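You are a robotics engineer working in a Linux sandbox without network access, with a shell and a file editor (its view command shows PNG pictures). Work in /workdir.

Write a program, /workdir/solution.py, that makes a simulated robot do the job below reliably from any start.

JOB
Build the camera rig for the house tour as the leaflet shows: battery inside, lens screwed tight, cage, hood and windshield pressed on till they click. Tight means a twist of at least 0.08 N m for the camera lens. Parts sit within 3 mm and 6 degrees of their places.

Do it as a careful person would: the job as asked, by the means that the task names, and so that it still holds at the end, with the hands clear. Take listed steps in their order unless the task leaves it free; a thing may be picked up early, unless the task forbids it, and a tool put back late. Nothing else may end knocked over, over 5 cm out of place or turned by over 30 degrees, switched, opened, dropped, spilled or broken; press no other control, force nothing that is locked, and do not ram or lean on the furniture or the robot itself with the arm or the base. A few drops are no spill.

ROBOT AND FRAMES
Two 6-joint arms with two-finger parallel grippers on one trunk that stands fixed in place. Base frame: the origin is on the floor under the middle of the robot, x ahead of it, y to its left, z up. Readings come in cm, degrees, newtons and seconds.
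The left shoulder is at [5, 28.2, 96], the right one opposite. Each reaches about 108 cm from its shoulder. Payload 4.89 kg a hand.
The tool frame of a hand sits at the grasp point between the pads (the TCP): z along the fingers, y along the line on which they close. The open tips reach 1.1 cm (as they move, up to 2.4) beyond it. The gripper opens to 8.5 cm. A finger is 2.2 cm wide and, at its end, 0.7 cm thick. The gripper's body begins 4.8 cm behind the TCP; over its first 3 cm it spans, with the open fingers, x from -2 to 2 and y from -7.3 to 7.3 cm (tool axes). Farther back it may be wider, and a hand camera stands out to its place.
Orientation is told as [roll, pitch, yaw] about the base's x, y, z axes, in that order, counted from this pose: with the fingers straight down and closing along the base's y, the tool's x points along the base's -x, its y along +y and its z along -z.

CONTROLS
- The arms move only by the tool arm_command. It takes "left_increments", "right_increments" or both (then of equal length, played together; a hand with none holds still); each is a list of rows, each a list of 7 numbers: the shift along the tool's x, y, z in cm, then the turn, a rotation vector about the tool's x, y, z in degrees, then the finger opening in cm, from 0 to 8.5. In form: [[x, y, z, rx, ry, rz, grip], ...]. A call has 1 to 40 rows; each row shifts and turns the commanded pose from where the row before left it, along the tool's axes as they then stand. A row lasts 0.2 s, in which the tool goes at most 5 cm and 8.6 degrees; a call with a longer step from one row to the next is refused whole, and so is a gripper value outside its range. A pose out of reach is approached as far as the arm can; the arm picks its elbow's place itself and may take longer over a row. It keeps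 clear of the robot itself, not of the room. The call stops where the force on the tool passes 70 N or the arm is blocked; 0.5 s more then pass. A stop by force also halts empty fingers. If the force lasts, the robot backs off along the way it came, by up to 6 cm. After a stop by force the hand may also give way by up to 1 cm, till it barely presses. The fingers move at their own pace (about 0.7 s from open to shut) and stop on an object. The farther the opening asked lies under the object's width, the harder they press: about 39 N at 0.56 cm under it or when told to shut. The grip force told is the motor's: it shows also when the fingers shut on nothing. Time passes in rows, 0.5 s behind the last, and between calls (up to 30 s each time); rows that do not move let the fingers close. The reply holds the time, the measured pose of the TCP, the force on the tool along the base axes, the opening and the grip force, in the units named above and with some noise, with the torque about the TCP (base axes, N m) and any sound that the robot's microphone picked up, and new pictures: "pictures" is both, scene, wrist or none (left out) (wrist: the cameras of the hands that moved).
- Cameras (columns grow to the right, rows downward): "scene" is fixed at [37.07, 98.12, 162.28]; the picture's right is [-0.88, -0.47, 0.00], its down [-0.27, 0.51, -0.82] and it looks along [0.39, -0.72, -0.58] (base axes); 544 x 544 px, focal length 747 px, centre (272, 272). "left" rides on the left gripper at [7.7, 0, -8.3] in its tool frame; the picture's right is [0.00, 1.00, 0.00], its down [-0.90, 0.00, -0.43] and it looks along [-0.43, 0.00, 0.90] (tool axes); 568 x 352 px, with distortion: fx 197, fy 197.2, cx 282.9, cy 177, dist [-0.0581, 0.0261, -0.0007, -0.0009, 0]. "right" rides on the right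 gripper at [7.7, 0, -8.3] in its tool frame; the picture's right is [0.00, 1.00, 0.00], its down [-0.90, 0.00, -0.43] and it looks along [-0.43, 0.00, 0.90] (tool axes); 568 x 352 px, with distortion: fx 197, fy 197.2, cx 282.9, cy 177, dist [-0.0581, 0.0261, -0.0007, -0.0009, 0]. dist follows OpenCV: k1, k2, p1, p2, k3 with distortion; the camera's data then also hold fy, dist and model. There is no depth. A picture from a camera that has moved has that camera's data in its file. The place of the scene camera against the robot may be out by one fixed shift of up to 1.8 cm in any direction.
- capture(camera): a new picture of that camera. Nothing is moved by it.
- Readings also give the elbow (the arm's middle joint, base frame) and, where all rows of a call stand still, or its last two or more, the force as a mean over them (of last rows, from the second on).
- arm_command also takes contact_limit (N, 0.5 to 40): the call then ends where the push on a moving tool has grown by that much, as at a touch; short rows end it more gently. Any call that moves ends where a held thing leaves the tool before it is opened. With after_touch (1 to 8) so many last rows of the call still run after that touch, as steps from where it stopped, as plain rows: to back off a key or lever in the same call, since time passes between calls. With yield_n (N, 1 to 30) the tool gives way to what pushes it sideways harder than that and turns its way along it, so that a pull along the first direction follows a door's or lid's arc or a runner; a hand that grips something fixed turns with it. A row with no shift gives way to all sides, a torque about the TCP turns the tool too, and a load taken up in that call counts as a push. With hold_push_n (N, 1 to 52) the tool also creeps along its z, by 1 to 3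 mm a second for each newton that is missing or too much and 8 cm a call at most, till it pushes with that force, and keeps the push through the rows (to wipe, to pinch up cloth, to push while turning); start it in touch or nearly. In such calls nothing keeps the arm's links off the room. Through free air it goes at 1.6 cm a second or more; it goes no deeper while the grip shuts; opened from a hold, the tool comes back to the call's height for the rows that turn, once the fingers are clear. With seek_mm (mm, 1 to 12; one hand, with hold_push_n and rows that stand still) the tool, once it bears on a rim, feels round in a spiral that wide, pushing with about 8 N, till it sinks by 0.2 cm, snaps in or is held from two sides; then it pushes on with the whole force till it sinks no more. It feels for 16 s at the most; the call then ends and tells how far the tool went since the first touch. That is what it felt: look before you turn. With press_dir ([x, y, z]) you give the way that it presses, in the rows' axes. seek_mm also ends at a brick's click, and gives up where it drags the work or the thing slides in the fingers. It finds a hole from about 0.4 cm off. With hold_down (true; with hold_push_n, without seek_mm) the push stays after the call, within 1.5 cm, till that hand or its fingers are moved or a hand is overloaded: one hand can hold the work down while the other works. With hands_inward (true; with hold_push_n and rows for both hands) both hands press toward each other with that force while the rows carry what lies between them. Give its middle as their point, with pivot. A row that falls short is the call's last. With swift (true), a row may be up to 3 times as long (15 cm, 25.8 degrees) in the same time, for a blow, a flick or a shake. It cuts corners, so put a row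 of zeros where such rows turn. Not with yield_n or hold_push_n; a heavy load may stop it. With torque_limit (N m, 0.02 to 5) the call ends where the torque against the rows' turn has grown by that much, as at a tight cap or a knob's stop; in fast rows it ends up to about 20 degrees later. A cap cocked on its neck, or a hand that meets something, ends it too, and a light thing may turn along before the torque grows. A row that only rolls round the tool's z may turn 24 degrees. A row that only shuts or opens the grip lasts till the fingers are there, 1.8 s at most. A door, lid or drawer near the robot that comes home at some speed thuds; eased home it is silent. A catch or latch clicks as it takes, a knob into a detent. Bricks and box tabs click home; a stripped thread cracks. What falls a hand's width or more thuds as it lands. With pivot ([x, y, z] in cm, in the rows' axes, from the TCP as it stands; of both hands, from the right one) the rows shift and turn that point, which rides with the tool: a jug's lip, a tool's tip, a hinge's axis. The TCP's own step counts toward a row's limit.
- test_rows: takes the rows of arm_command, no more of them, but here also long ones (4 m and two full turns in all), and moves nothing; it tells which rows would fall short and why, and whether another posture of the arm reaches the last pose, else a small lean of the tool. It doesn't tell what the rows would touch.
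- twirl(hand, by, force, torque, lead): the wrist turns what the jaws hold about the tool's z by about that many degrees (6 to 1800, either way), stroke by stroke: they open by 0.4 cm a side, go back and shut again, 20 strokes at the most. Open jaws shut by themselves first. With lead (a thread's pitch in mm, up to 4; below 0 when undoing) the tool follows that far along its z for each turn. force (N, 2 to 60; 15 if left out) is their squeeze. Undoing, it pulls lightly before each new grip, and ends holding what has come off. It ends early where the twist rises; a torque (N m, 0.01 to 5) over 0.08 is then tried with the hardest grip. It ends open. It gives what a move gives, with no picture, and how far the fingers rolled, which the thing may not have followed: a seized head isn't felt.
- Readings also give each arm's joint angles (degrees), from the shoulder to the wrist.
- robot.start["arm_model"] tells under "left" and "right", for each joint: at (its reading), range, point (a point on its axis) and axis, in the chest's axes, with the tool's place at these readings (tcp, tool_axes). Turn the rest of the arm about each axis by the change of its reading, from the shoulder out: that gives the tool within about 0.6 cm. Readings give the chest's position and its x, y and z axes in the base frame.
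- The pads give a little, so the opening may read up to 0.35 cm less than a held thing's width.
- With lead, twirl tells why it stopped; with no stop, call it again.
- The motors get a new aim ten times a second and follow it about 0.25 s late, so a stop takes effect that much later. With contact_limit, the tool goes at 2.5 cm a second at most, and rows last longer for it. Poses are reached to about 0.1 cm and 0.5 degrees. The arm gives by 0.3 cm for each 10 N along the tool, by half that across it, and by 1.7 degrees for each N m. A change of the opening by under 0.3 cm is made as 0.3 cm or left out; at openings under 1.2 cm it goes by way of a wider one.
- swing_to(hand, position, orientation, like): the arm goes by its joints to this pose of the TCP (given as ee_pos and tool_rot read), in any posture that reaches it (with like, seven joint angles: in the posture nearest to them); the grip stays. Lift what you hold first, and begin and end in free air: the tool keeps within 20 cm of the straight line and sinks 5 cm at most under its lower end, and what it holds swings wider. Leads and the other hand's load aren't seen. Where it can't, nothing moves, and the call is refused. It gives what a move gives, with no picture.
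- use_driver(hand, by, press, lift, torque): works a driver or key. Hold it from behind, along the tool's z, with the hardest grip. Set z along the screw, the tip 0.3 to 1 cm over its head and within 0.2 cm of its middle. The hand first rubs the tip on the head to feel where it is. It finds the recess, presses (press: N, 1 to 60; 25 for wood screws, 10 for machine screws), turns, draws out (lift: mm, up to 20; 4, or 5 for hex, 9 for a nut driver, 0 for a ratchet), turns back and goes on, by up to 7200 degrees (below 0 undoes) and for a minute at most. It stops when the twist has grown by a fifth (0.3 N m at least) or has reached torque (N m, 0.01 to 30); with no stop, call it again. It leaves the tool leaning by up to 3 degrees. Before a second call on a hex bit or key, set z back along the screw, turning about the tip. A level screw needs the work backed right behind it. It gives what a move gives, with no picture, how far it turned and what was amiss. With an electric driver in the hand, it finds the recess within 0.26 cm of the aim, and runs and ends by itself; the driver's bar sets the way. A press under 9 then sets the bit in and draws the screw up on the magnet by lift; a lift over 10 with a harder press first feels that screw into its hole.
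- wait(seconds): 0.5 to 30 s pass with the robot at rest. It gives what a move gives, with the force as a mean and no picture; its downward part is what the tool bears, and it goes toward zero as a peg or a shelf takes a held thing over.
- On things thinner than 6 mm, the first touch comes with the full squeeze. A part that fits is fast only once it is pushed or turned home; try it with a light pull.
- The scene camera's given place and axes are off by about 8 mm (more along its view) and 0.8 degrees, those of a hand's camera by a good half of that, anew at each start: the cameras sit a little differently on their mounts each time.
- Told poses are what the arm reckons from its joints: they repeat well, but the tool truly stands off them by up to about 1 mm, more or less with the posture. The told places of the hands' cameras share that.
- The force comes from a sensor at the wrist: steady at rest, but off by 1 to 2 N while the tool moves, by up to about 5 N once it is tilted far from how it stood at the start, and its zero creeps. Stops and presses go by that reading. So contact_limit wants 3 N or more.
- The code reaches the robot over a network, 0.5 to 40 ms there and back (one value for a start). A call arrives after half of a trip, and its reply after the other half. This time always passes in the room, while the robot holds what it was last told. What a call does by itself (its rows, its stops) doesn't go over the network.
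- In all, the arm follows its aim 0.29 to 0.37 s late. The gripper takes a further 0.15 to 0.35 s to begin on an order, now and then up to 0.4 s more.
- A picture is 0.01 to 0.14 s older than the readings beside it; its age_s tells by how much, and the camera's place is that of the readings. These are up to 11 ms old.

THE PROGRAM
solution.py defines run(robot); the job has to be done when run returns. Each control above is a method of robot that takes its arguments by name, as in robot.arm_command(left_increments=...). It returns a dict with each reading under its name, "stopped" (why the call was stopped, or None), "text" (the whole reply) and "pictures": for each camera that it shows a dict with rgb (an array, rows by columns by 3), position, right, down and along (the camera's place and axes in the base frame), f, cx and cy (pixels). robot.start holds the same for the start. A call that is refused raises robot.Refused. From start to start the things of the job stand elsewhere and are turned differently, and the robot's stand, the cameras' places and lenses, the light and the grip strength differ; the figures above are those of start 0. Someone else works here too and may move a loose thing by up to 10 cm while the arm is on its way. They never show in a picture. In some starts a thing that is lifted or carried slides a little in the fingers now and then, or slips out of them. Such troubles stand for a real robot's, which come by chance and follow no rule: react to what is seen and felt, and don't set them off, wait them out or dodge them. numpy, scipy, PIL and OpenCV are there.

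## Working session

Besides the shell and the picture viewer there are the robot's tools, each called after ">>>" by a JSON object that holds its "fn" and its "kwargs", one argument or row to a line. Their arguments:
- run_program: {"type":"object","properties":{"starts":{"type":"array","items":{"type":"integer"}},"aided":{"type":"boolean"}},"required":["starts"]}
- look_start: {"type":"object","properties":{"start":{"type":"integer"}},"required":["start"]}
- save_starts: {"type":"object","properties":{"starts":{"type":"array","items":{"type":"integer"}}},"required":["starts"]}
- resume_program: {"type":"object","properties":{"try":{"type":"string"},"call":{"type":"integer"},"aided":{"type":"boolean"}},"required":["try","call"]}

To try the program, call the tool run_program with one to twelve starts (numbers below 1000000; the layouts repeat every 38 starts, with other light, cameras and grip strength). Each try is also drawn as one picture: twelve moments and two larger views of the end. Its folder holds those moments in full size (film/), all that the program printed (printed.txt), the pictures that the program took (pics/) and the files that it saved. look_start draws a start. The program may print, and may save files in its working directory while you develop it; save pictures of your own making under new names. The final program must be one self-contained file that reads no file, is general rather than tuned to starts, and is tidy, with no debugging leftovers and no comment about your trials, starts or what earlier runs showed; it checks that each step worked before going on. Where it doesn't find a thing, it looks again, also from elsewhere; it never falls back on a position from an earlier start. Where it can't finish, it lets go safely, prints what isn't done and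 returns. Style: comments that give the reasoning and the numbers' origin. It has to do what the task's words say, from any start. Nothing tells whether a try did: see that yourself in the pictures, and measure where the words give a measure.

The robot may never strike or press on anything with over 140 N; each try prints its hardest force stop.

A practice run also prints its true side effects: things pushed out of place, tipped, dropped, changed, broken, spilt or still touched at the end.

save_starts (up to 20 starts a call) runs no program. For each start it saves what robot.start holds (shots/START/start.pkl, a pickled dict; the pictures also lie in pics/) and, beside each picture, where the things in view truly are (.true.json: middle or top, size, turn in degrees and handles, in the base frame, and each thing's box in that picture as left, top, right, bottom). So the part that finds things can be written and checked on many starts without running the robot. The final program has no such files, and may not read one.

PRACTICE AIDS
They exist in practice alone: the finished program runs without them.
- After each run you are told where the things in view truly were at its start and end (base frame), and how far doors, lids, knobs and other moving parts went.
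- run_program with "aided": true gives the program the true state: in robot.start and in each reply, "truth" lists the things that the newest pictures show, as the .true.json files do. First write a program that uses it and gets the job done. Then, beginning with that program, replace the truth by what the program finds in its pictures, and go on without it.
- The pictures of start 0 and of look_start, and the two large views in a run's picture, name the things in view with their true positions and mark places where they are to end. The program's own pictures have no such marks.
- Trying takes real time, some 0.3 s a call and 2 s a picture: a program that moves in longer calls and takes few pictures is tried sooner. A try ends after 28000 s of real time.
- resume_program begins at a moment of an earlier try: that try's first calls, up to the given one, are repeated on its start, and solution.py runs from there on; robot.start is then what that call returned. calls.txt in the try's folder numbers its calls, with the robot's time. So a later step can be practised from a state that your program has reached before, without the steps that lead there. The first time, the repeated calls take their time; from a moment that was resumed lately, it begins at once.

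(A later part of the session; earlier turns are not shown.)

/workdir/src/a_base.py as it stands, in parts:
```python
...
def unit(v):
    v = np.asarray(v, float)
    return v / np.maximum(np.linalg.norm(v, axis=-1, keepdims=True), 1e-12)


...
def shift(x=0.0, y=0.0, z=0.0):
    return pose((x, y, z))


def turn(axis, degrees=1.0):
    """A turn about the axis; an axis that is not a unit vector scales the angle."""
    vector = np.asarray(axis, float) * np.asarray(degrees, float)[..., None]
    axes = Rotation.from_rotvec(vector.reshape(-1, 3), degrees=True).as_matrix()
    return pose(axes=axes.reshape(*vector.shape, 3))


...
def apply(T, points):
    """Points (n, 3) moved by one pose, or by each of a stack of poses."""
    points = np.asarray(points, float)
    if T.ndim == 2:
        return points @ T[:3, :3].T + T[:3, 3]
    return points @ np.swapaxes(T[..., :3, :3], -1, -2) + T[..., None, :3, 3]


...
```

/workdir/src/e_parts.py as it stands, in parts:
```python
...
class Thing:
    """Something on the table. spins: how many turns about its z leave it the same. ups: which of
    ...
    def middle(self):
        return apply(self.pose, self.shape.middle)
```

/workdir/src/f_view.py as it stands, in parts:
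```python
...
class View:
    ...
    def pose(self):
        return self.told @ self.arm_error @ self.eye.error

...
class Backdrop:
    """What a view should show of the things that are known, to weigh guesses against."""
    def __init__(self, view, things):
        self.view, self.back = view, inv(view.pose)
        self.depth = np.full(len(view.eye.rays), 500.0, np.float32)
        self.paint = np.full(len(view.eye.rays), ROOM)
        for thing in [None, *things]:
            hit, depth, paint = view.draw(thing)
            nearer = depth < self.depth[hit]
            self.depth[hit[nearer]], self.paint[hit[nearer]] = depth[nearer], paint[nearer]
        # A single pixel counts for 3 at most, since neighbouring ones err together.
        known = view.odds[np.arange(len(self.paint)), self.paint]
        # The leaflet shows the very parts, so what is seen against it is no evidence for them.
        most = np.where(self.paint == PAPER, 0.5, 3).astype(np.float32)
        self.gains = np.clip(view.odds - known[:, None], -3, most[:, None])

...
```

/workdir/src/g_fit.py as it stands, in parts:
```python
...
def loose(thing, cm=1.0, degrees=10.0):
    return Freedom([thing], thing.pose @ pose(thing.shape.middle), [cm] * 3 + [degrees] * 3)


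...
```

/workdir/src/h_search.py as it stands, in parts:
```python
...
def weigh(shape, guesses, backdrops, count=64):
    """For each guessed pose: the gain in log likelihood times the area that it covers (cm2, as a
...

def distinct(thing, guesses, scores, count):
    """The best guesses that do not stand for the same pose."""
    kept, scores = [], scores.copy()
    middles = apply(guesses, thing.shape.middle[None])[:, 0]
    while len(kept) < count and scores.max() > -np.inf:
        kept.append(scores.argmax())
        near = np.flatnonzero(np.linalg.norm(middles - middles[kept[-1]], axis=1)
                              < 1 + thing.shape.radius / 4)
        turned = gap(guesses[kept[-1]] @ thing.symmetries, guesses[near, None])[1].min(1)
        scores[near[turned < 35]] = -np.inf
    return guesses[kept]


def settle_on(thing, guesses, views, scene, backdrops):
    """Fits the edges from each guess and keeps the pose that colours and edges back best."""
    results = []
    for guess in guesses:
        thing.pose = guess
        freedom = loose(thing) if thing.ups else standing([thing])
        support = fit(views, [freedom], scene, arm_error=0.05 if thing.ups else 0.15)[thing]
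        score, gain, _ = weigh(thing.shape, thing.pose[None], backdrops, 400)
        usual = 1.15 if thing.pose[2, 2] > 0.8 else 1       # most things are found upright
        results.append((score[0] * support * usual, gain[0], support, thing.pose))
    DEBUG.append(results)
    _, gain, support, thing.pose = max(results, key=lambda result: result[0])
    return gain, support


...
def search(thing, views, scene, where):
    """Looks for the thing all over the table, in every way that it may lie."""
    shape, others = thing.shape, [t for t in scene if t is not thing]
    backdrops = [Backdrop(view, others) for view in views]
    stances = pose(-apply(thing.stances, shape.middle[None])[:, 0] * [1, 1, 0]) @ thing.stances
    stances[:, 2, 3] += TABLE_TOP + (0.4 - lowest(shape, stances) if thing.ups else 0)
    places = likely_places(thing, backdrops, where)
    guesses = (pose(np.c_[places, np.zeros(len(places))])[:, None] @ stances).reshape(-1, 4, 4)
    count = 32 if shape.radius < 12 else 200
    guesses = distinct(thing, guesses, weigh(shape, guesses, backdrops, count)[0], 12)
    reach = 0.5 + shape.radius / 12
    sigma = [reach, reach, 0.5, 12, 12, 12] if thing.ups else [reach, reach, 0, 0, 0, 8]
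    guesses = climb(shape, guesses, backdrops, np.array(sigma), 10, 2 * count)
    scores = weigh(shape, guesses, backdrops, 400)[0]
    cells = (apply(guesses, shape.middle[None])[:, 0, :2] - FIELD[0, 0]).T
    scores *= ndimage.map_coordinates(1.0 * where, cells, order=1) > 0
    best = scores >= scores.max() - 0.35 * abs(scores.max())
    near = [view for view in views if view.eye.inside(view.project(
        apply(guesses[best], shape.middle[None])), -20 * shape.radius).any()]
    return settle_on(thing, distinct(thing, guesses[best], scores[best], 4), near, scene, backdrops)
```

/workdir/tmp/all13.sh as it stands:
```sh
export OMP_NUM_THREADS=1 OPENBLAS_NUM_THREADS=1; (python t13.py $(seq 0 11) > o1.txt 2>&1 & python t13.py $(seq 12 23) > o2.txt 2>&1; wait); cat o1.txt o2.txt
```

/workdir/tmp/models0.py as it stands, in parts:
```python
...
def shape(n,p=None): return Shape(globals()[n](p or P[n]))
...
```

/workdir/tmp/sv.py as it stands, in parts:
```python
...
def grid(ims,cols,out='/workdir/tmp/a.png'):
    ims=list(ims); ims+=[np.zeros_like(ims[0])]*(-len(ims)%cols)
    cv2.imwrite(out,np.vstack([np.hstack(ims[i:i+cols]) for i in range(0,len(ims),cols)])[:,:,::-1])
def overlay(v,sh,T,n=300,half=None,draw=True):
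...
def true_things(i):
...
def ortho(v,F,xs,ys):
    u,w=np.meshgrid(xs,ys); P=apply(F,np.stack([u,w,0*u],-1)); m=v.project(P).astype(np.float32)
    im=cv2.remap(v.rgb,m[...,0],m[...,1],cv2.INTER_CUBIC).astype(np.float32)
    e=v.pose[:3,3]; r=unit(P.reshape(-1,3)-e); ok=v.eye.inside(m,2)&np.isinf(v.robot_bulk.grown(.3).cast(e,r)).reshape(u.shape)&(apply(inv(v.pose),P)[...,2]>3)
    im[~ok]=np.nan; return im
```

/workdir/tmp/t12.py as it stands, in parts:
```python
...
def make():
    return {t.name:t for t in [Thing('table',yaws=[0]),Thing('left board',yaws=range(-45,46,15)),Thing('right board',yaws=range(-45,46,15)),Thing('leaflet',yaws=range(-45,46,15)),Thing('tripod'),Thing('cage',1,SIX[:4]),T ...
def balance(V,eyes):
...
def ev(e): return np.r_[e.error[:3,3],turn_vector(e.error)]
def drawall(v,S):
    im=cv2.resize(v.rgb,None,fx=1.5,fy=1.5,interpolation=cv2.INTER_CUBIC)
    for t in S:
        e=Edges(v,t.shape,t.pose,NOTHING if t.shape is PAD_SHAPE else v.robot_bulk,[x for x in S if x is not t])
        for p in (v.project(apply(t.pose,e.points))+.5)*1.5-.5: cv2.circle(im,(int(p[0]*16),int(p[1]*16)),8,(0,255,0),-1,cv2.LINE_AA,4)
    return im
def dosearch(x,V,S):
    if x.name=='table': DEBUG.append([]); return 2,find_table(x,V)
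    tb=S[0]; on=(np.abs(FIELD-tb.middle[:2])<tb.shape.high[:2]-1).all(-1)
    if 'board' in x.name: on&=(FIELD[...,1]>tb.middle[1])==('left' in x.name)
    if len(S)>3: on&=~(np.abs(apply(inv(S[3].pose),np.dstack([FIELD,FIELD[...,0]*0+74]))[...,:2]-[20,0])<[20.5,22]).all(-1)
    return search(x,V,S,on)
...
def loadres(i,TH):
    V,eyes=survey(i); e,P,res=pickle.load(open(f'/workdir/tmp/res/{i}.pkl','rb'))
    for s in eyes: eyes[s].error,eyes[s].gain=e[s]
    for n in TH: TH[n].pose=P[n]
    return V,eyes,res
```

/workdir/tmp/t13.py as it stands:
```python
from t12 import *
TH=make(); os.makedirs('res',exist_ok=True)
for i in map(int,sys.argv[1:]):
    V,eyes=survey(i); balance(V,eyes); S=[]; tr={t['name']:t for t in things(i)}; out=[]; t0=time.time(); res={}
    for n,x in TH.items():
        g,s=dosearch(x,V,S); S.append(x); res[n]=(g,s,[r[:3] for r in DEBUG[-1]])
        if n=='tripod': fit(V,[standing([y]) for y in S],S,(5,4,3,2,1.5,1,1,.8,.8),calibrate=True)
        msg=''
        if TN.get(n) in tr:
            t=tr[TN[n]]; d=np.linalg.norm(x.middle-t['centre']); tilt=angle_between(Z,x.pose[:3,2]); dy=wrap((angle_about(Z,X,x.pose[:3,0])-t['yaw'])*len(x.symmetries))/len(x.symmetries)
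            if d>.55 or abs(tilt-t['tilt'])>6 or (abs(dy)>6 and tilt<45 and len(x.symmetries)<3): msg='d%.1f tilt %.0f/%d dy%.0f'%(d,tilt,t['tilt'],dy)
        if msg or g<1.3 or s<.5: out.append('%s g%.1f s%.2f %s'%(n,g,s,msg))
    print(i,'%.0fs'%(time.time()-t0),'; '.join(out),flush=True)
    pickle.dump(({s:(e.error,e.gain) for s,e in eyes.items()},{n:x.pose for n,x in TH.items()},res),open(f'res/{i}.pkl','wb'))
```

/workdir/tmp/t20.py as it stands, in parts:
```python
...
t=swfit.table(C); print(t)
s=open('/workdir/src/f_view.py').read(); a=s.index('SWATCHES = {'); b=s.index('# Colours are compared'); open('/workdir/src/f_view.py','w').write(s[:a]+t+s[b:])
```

View /workdir/tmp/a.png

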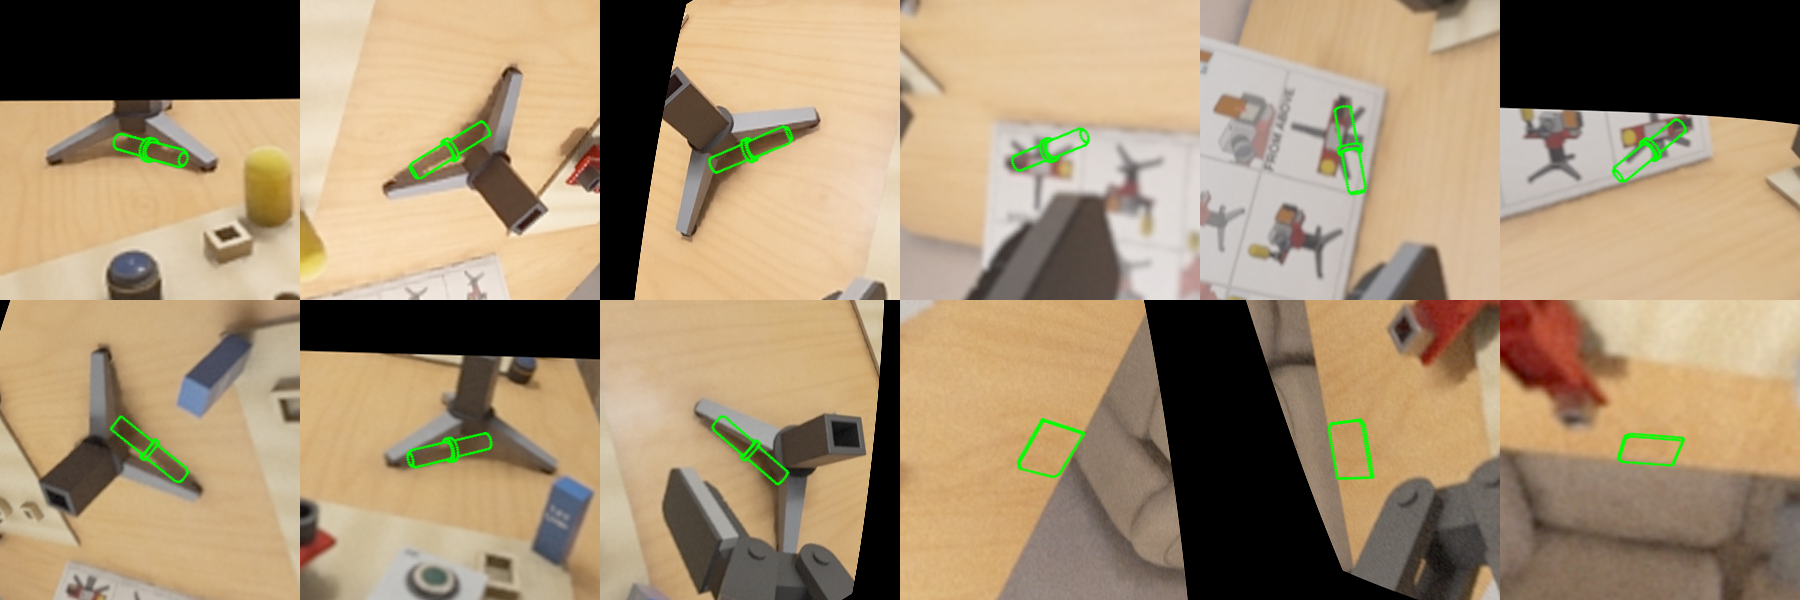

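```bash
cd /workdir/tmp; cat > t22.py <<'E'
from t12 import *
TH=make(); ims=[]
for i,ks in ((1,(1,8)),(3,(2,9)),(13,(11,13))):
    V,eyes,res=loadres(i,TH); S=list(TH.values())
    print(i,{n:np.round(res[n][:2],2).tolist() for n in list(res)[:5]},[ev(e) for e in eyes.values()])
    ims+=[drawall(V[k],S) for k in ks]
grid(ims,2)
E
python t22.py
```

```text
1 {'table': [2.0, 0.75], 'left board': [1.96, 0.85], 'right board': [1.97, 0.69], 'leaflet': [2.53, 0.92], 'tripod': [2.52, 0.86]} [array([ 0.51, -0.19,  0.18,  0.33, -0.05,  0.2 ]), array([-0.14,  0.44,  0.35,  0.  ,  0.31, -0.01])]
3 {'table': [2.0, 0.88], 'left board': [2.52, 0.33], 'right board': [1.99, 0.75], 'leaflet': [2.34, 0.51], 'tripod': [2.55, 0.84]} [array([ 0.13, -0.09,  1.17, -0.57,  0.34, -0.34]), array([-0.07, -0.11, -0.77, -0.47,  0.  , -0.13])]
13 {'table': [2.0, 0.78], 'left board': [1.32, 0.8], 'right board': [2.17, 0.21], 'leaflet': [1.95, 0.86], 'tripod': [2.03, 0.77]} [array([ 0.42, -0.03, -0.78,  0.11,  0.08,  0.06]), array([ 0.08,  0.31,  0.54, -0.09,  0.57,  0.18])]
```

View /workdir/tmp/a.png

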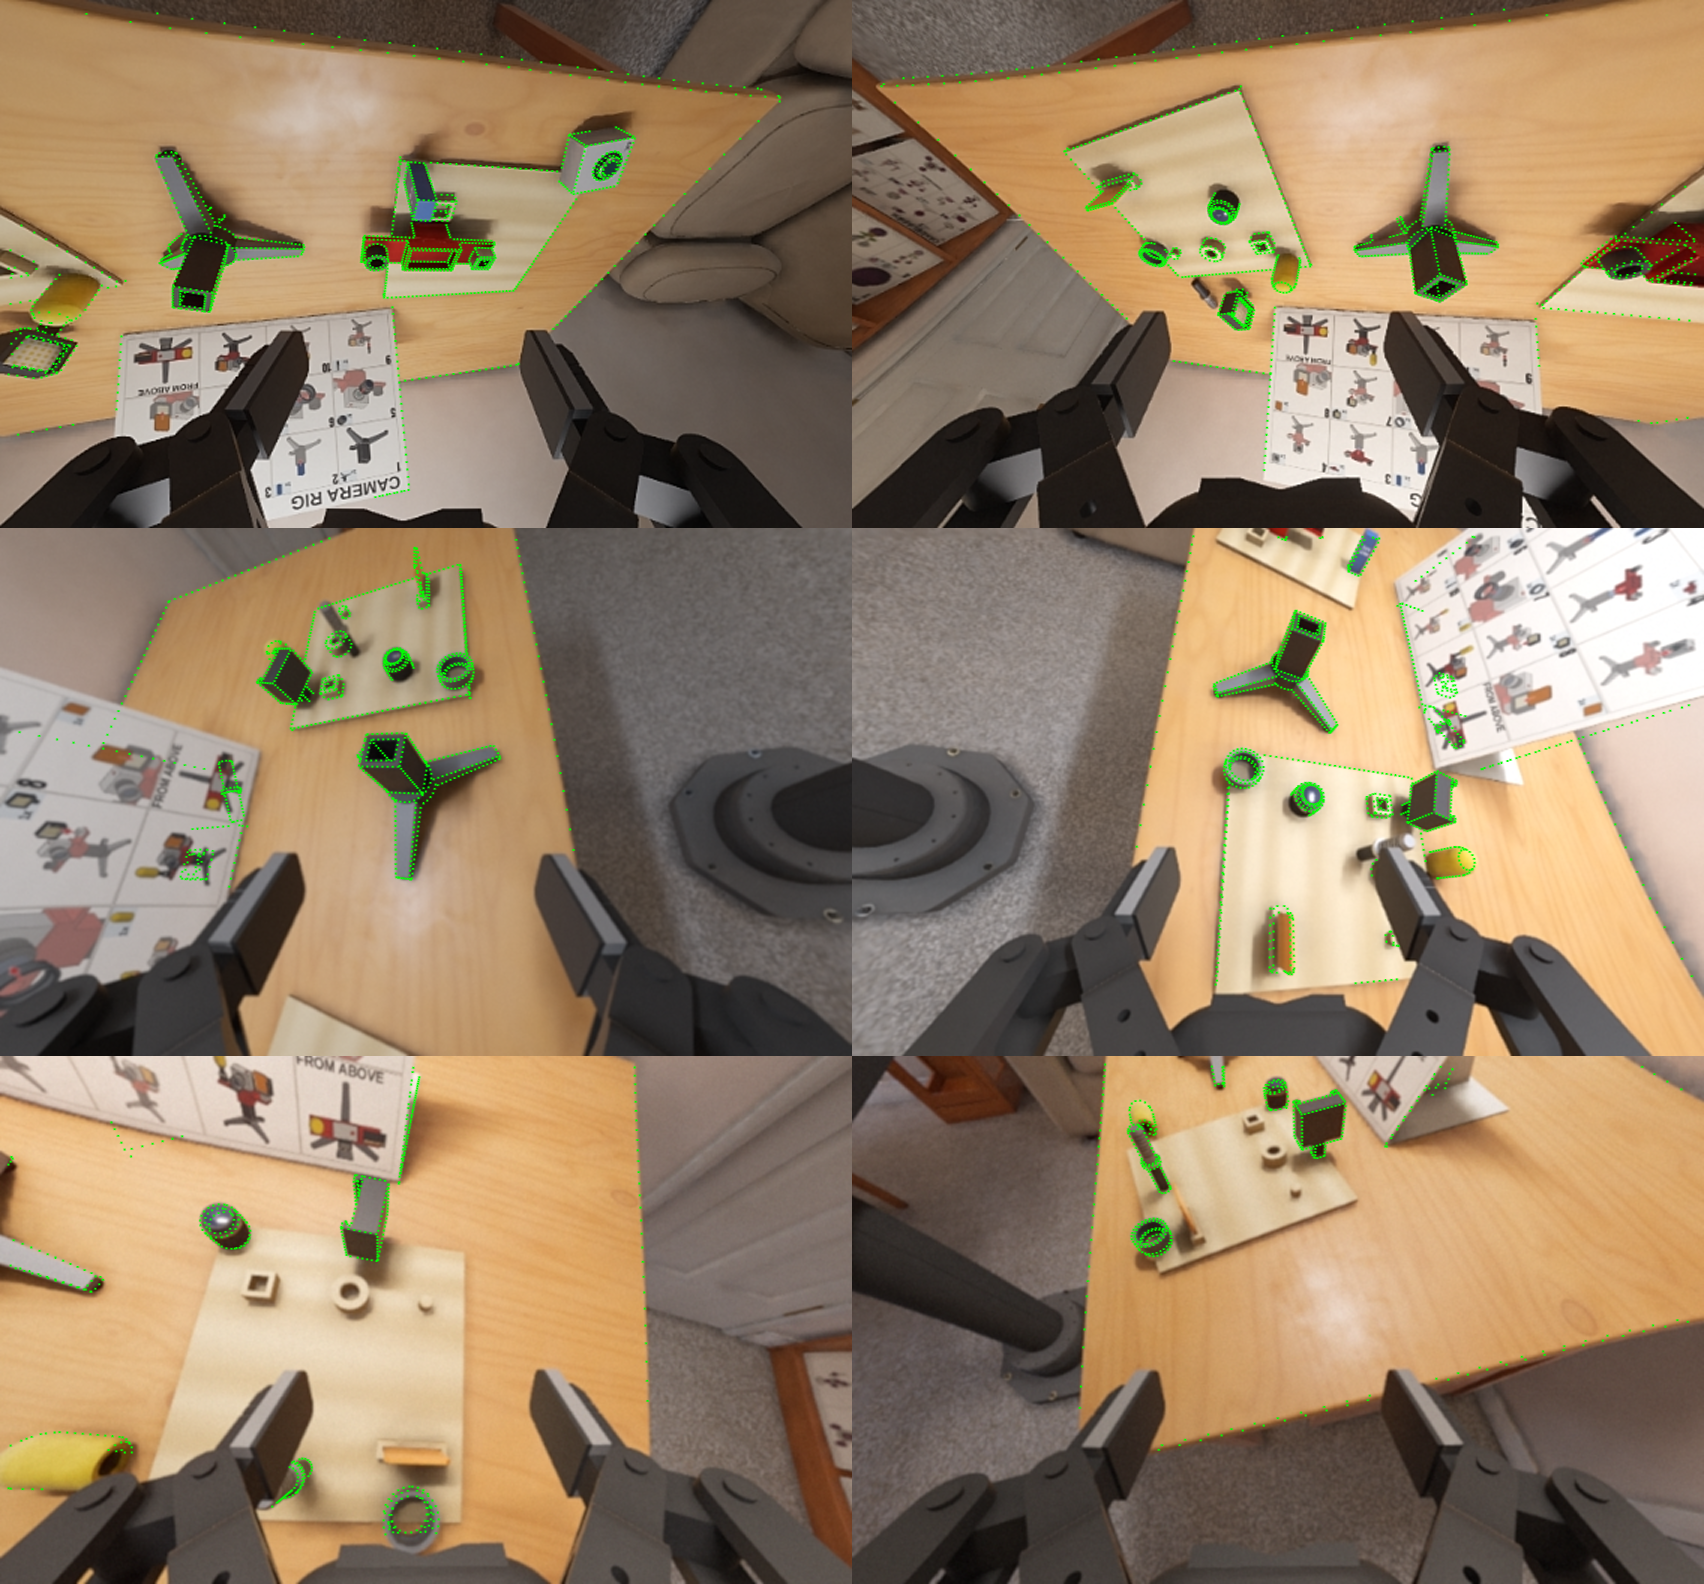

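```bash
cd /workdir; python - <<'E'
p='src/f_view.py'; s=open(p).read()
s=s.replace("""        # The leaflet shows the very parts, so what is seen against it is no evidence for them.
        most = np.where(self.paint == PAPER, 0.5, 3).astype(np.float32)
""","""        # What is seen against a known part, or against the leaflet's print, counts for less.
        most = np.where(self.paint <= PAPER, 0.7, 3).astype(np.float32)
""")
open(p,'w').write(s)
p='tmp/t12.py'; s=open(p).read()
s=s.replace("Thing('left board',yaws=range(-45,46,15)),Thing('right board',yaws=range(-45,46,15)),Thing('leaflet',yaws=range(-45,46,15)),","Thing('leaflet',yaws=range(-45,46,15)),Thing('left board',yaws=range(-45,46,15)),Thing('right board',yaws=range(-45,46,15)),")
s=s.replace("if len(S)>3: on&=~(np.abs(apply(inv(S[3].pose)","if len(S)>1: on&=~(np.abs(apply(inv(S[1].pose)")
open(p,'w').write(s)
E
cd tmp; time bash all13.sh
```

```text
0 35s 
1 34s 
2 35s 
3 34s windshield g1.5 s0.76 d0.7 tilt 1/0 dy-6; microphone g1.6 s0.41 d27.6 tilt 98/0 dy2
4 38s camera g2.6 s0.78 d1.0 tilt 8/9 dy-10
5 36s 
6 34s 
7 33s 
8 36s 
9 37s 
10 37s 
11 36s 
12 37s 
13 35s lens g1.9 s0.56 d0.4 tilt 170/0 dy-0
14 36s 
15 34s 
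16 36s 
17 34s 
18 34s 
19 33s 
20 38s 
21 37s camera g1.1 s0.84 ; microphone g1.4 s0.44 d39.6 tilt 95/0 dy-6
22 36s 
23 37s 
real	7m24.032s
user	13m46.777s
sys	0m48.480s
```

```bash
cd /workdir/tmp; cat > t21.py <<'E'
from t12 import *
TH=make(); ims=[]
for i,n in ((3,'microphone'),(21,'microphone'),(13,'lens')):
    V,eyes,res=loadres(i,TH); x=TH[n]; S=list(TH.values())
    b=[Backdrop(v,[t for t in S if t is not x]) for v in V]
    seen=[weigh(x.shape,x.pose[None],[k],200) for k in b]
    print(i,x.middle,np.array(res[n][2]),TH['table'].middle,TH['leaflet'].pose[:3,3],[ '%.1f/%.1f'%(s[1][0],s[2][0]) for s in seen])
    for k in np.argsort([-s[2][0] for s in seen])[:3]: ims.append(overlay(V[k],x.shape,x.pose,half=14 if n!='lens' else 3))
    T=true_things(i)[n].pose; print('true',weigh(x.shape,T[None],b,400))
    seen=[weigh(x.shape,T[None],[k],200) for k in b]
    for k in np.argsort([-s[2][0] for s in seen])[:3]: ims.append(overlay(V[k],x.shape,T,half=6 if n!='lens' else 3))
    print([ '%.1f/%.1f'%(s[1][0],s[2][0]) for s in seen])
    x.pose=T; print(fit(V,[loose(x)],S)[x],weigh(x.shape,x.pose[None],b,400))
grid(ims,6)
E
python t21.py
```

```text
3 [78.51 10.62 74.71] [[4.9  1.71 0.36]
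 [6.06 1.65 0.41]
 [4.39 1.44 0.34]
 [4.63 1.5  0.35]] [105.14  12.71  72.5 ] [103.57  19.94  74.01] ['1.9/1.0', '2.5/0.8', '2.0/0.8', '1.3/0.2', '1.3/0.7', '0.9/0.1', '0.6/0.8', '1.0/0.2', '1.4/0.5', '-0.8/0.1', '0.0/0.0', '0.0/0.0', '0.0/0.0', '1.1/0.3']
true (array([14.95]), array([1.6]), array([9.07]))
['1.6/1.0', '1.9/1.0', '2.1/1.0', '0.0/0.0', '0.0/0.0', '0.0/0.0', '0.0/0.0', '0.4/1.0', '1.5/1.0', '1.1/0.7', '1.4/1.0', '1.6/1.0', '1.9/0.4', '1.8/1.0']
0.7781244054834111 (array([14.53]), array([1.61]), array([9.09]))
21 [78.16  9.68 74.69] [[4.68 1.59 0.34]
 [5.05 1.4  0.44]
 [2.99 1.13 0.34]
 [3.76 1.2  0.36]] [100.17   7.64  72.51] [98.92  2.88 74.  ] ['1.5/0.9', '1.8/0.6', '1.4/0.6', '1.7/0.1', '1.2/0.7', '1.1/0.1', '0.8/0.8', '2.7/0.4', '1.3/0.3', '2.5/0.2', '0.0/0.0', '0.0/0.0', '0.0/0.0', '-0.6/0.3']
true (array([14.33]), array([1.62]), array([8.7]))
['1.0/1.0', '1.9/0.6', '0.8/1.0', '0.0/0.0', '0.0/0.0', '0.0/0.0', '0.0/0.0', '1.7/1.0', '1.5/1.0', '1.6/0.1', '2.1/1.0', '2.2/1.0', '1.9/1.0', '1.4/1.0']
0.8286422270943871 (array([14.43]), array([1.61]), array([8.75]))
13 [88.63 -9.82 75.93] [[10.41  1.91  0.56]
 [ 7.31  1.79  0.44]
 [ 7.97  1.82  0.48]
 [ 6.76  1.72  0.42]] [100.13   7.7   72.5 ] [98.59 -2.54 74.  ] ['2.2/1.0', '2.3/1.0', '2.0/1.0', '0.0/0.0', '2.1/1.0', '0.0/0.0', '1.0/0.1', '1.7/1.0', '2.0/1.0', '1.5/1.0', '1.0/1.0', '2.0/1.0', '0.0/0.0', '1.8/1.0']
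true (array([18.52]), array([1.93]), array([9.96]))
['2.1/1.0', '2.0/1.0', '1.9/1.0', '0.0/0.0', '2.1/1.0', '0.0/0.0', '0.8/0.0', '1.6/1.0', '1.9/1.0', '1.9/1.0', '1.5/1.0', '2.0/1.0', '0.0/0.0', '1.7/1.0']
0.7370055012709466 (array([19.11]), array([1.99]), array([9.97]))
```

View /workdir/tmp/a.png

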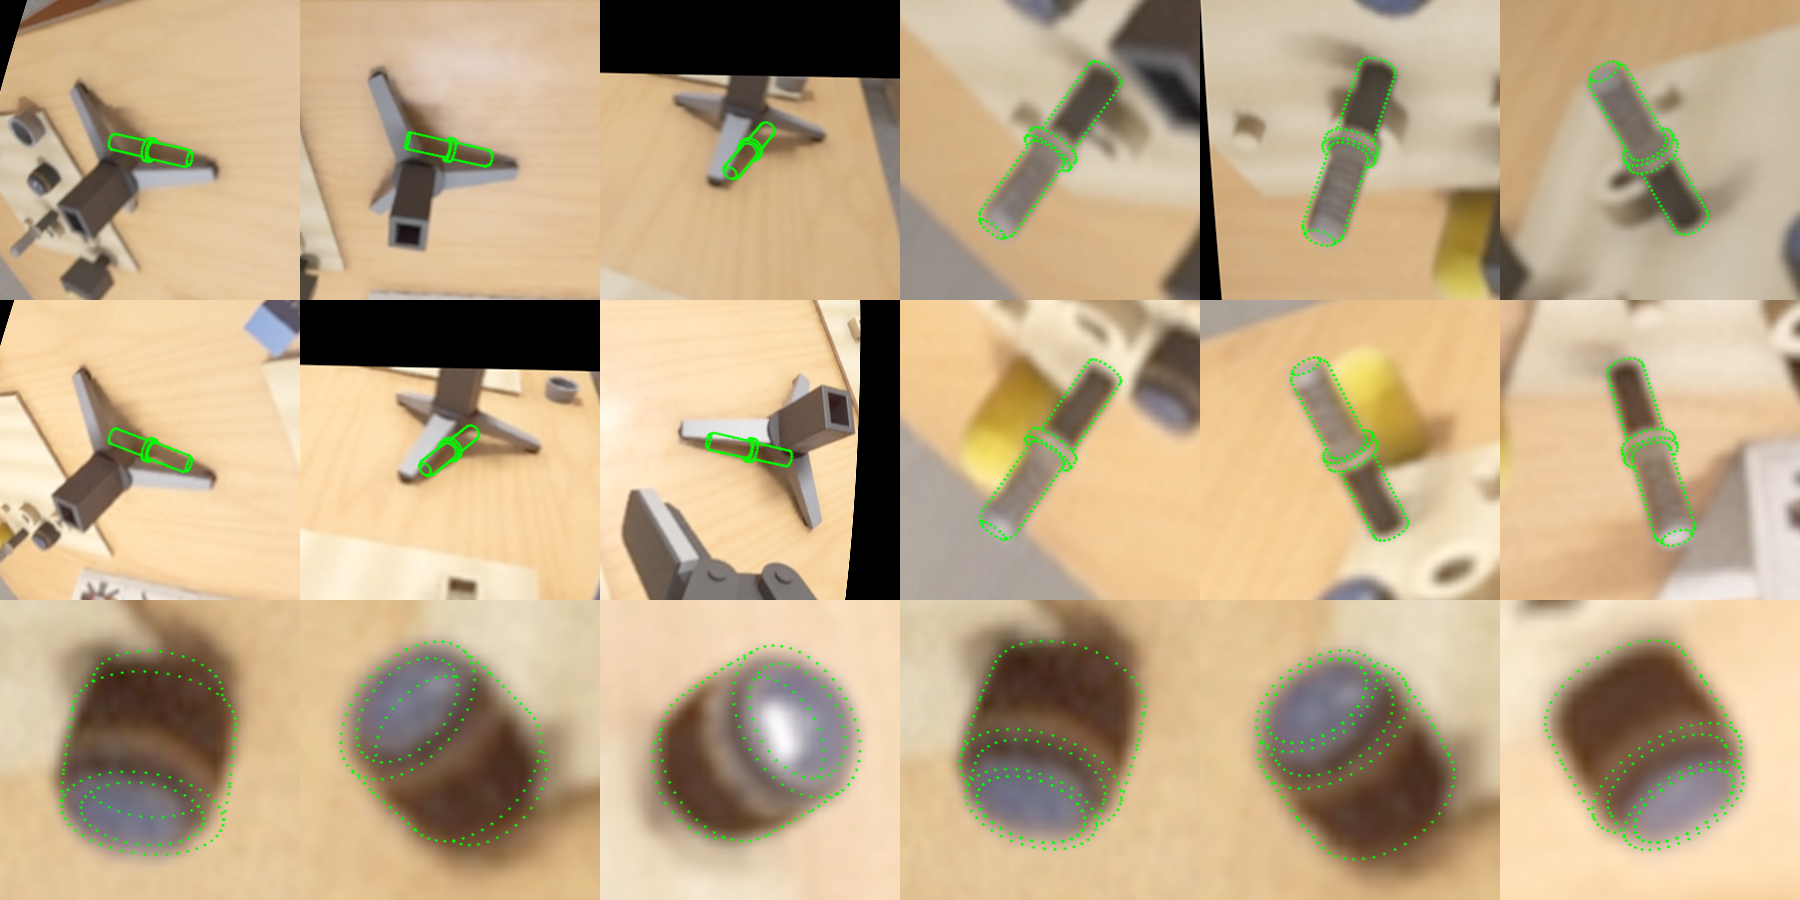

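```bash
cd /workdir; python - <<'E'
p='src/h_search.py'; s=open(p).read()
a=s.index('def distinct('); b=s.index('def settle_on(')
s=s[:a]+'''def distinct(thing, guesses, scores, count):
    """The best guesses that do not stand for the same pose, nor all for the same place.
    Most things are found upright, so every other pick favours that."""
    kept, scores = [], scores.copy()
    middles = apply(guesses, thing.shape.middle[None])[:, 0]
    upright = np.where(guesses[:, 2, 2] > 0.8, 1, 0.4)
    while len(kept) < count and scores.max() > -np.inf:
        kept.append((scores * upright ** (len(kept) % 2)).argmax())
        near = np.flatnonzero(np.linalg.norm(middles - middles[kept[-1]], axis=1)
                              < 1 + thing.shape.radius / 2)
        turned = gap(guesses[kept[-1]] @ thing.symmetries, guesses[near, None])[1].min(1)
        scores[near] *= 0.9
        scores[near[turned < 35]] = -np.inf
    return guesses[kept]


'''+s[b:]
s=s.replace("backdrops, count)[0], 12)","backdrops, count)[0], 14)").replace("scores[best], 4)","scores[best], 5)")
open(p,'w').write(s)
E
cd tmp; (bash all13.sh > o13.txt 2>&1 &) ; sleep 1; echo started
```

```text
started
```

```bash
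cd /workdir/tmp; cat > t23.py <<'E'
from t12 import *
TH=make(); ims=[]
for i in (0,4,11,13,14,16):
    V,eyes,res=loadres(i,TH); x=TH['battery']; S=list(TH.values()); c=[]
    for v in V:
        e=apply(inv(x.pose),v.pose[:3,3])-x.shape.middle
        for F,n,half in ((turn(Z,0),-Y,.9),(turn(Z,180),Y,.9),(turn(Z,90),X,1.2),(turn(Z,270),-X,1.2)):
            im=ortho(v,x.pose@F@shift(0,-half,0)@turn(X,90),np.linspace(-2,2,100),np.linspace(7,-.8,195))
            if not np.isnan(im).any(): c.append((unit(e)@n/np.linalg.norm(e),im))
    c.sort(key=lambda a:-a[0]); ims+=[a[1].astype(np.uint8) for a in c[:8]]
    print(i,x.pose[2,:3])
grid(ims,16)
E
python t23.py
```

```text
0 [ 0. -0.  1.]
4 [ 1.   -0.   -0.01]
11 [ 1.   -0.   -0.01]
13 [ 1.   -0.01  0.01]
14 [-0.01  1.   -0.01]
16 [-0.02  1.   -0.02]
```

View /workdir/tmp/a.png

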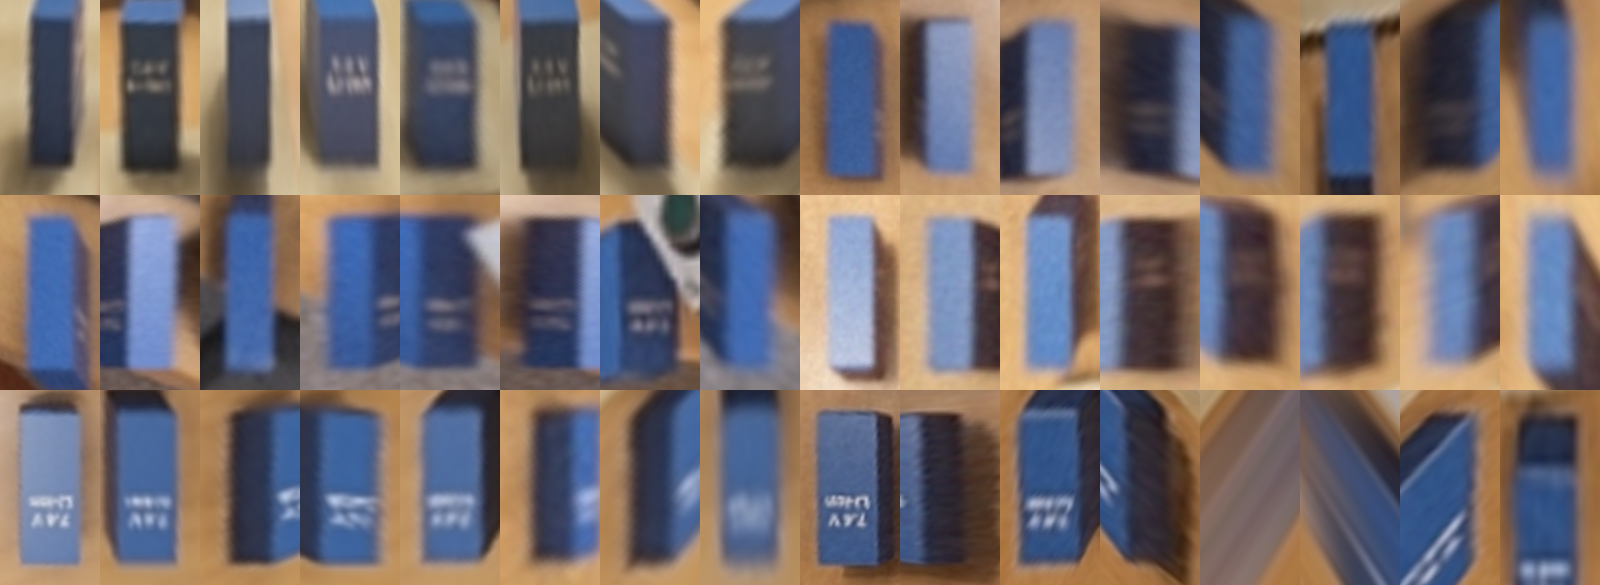

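```bash
cd /workdir; sleep 200; cat tmp/o13.txt; df -h /workdir | tail -1; ls runs/026_start20/pics | head -8; du -sh runs
```

```text
/dev/vda        252G  2.1G   80G   3% /
360_scene.json
360_scene.png
362_scene.json
362_scene.png
366_scene.json
366_scene.png
373_scene.json
373_scene.png
467M	runs
```

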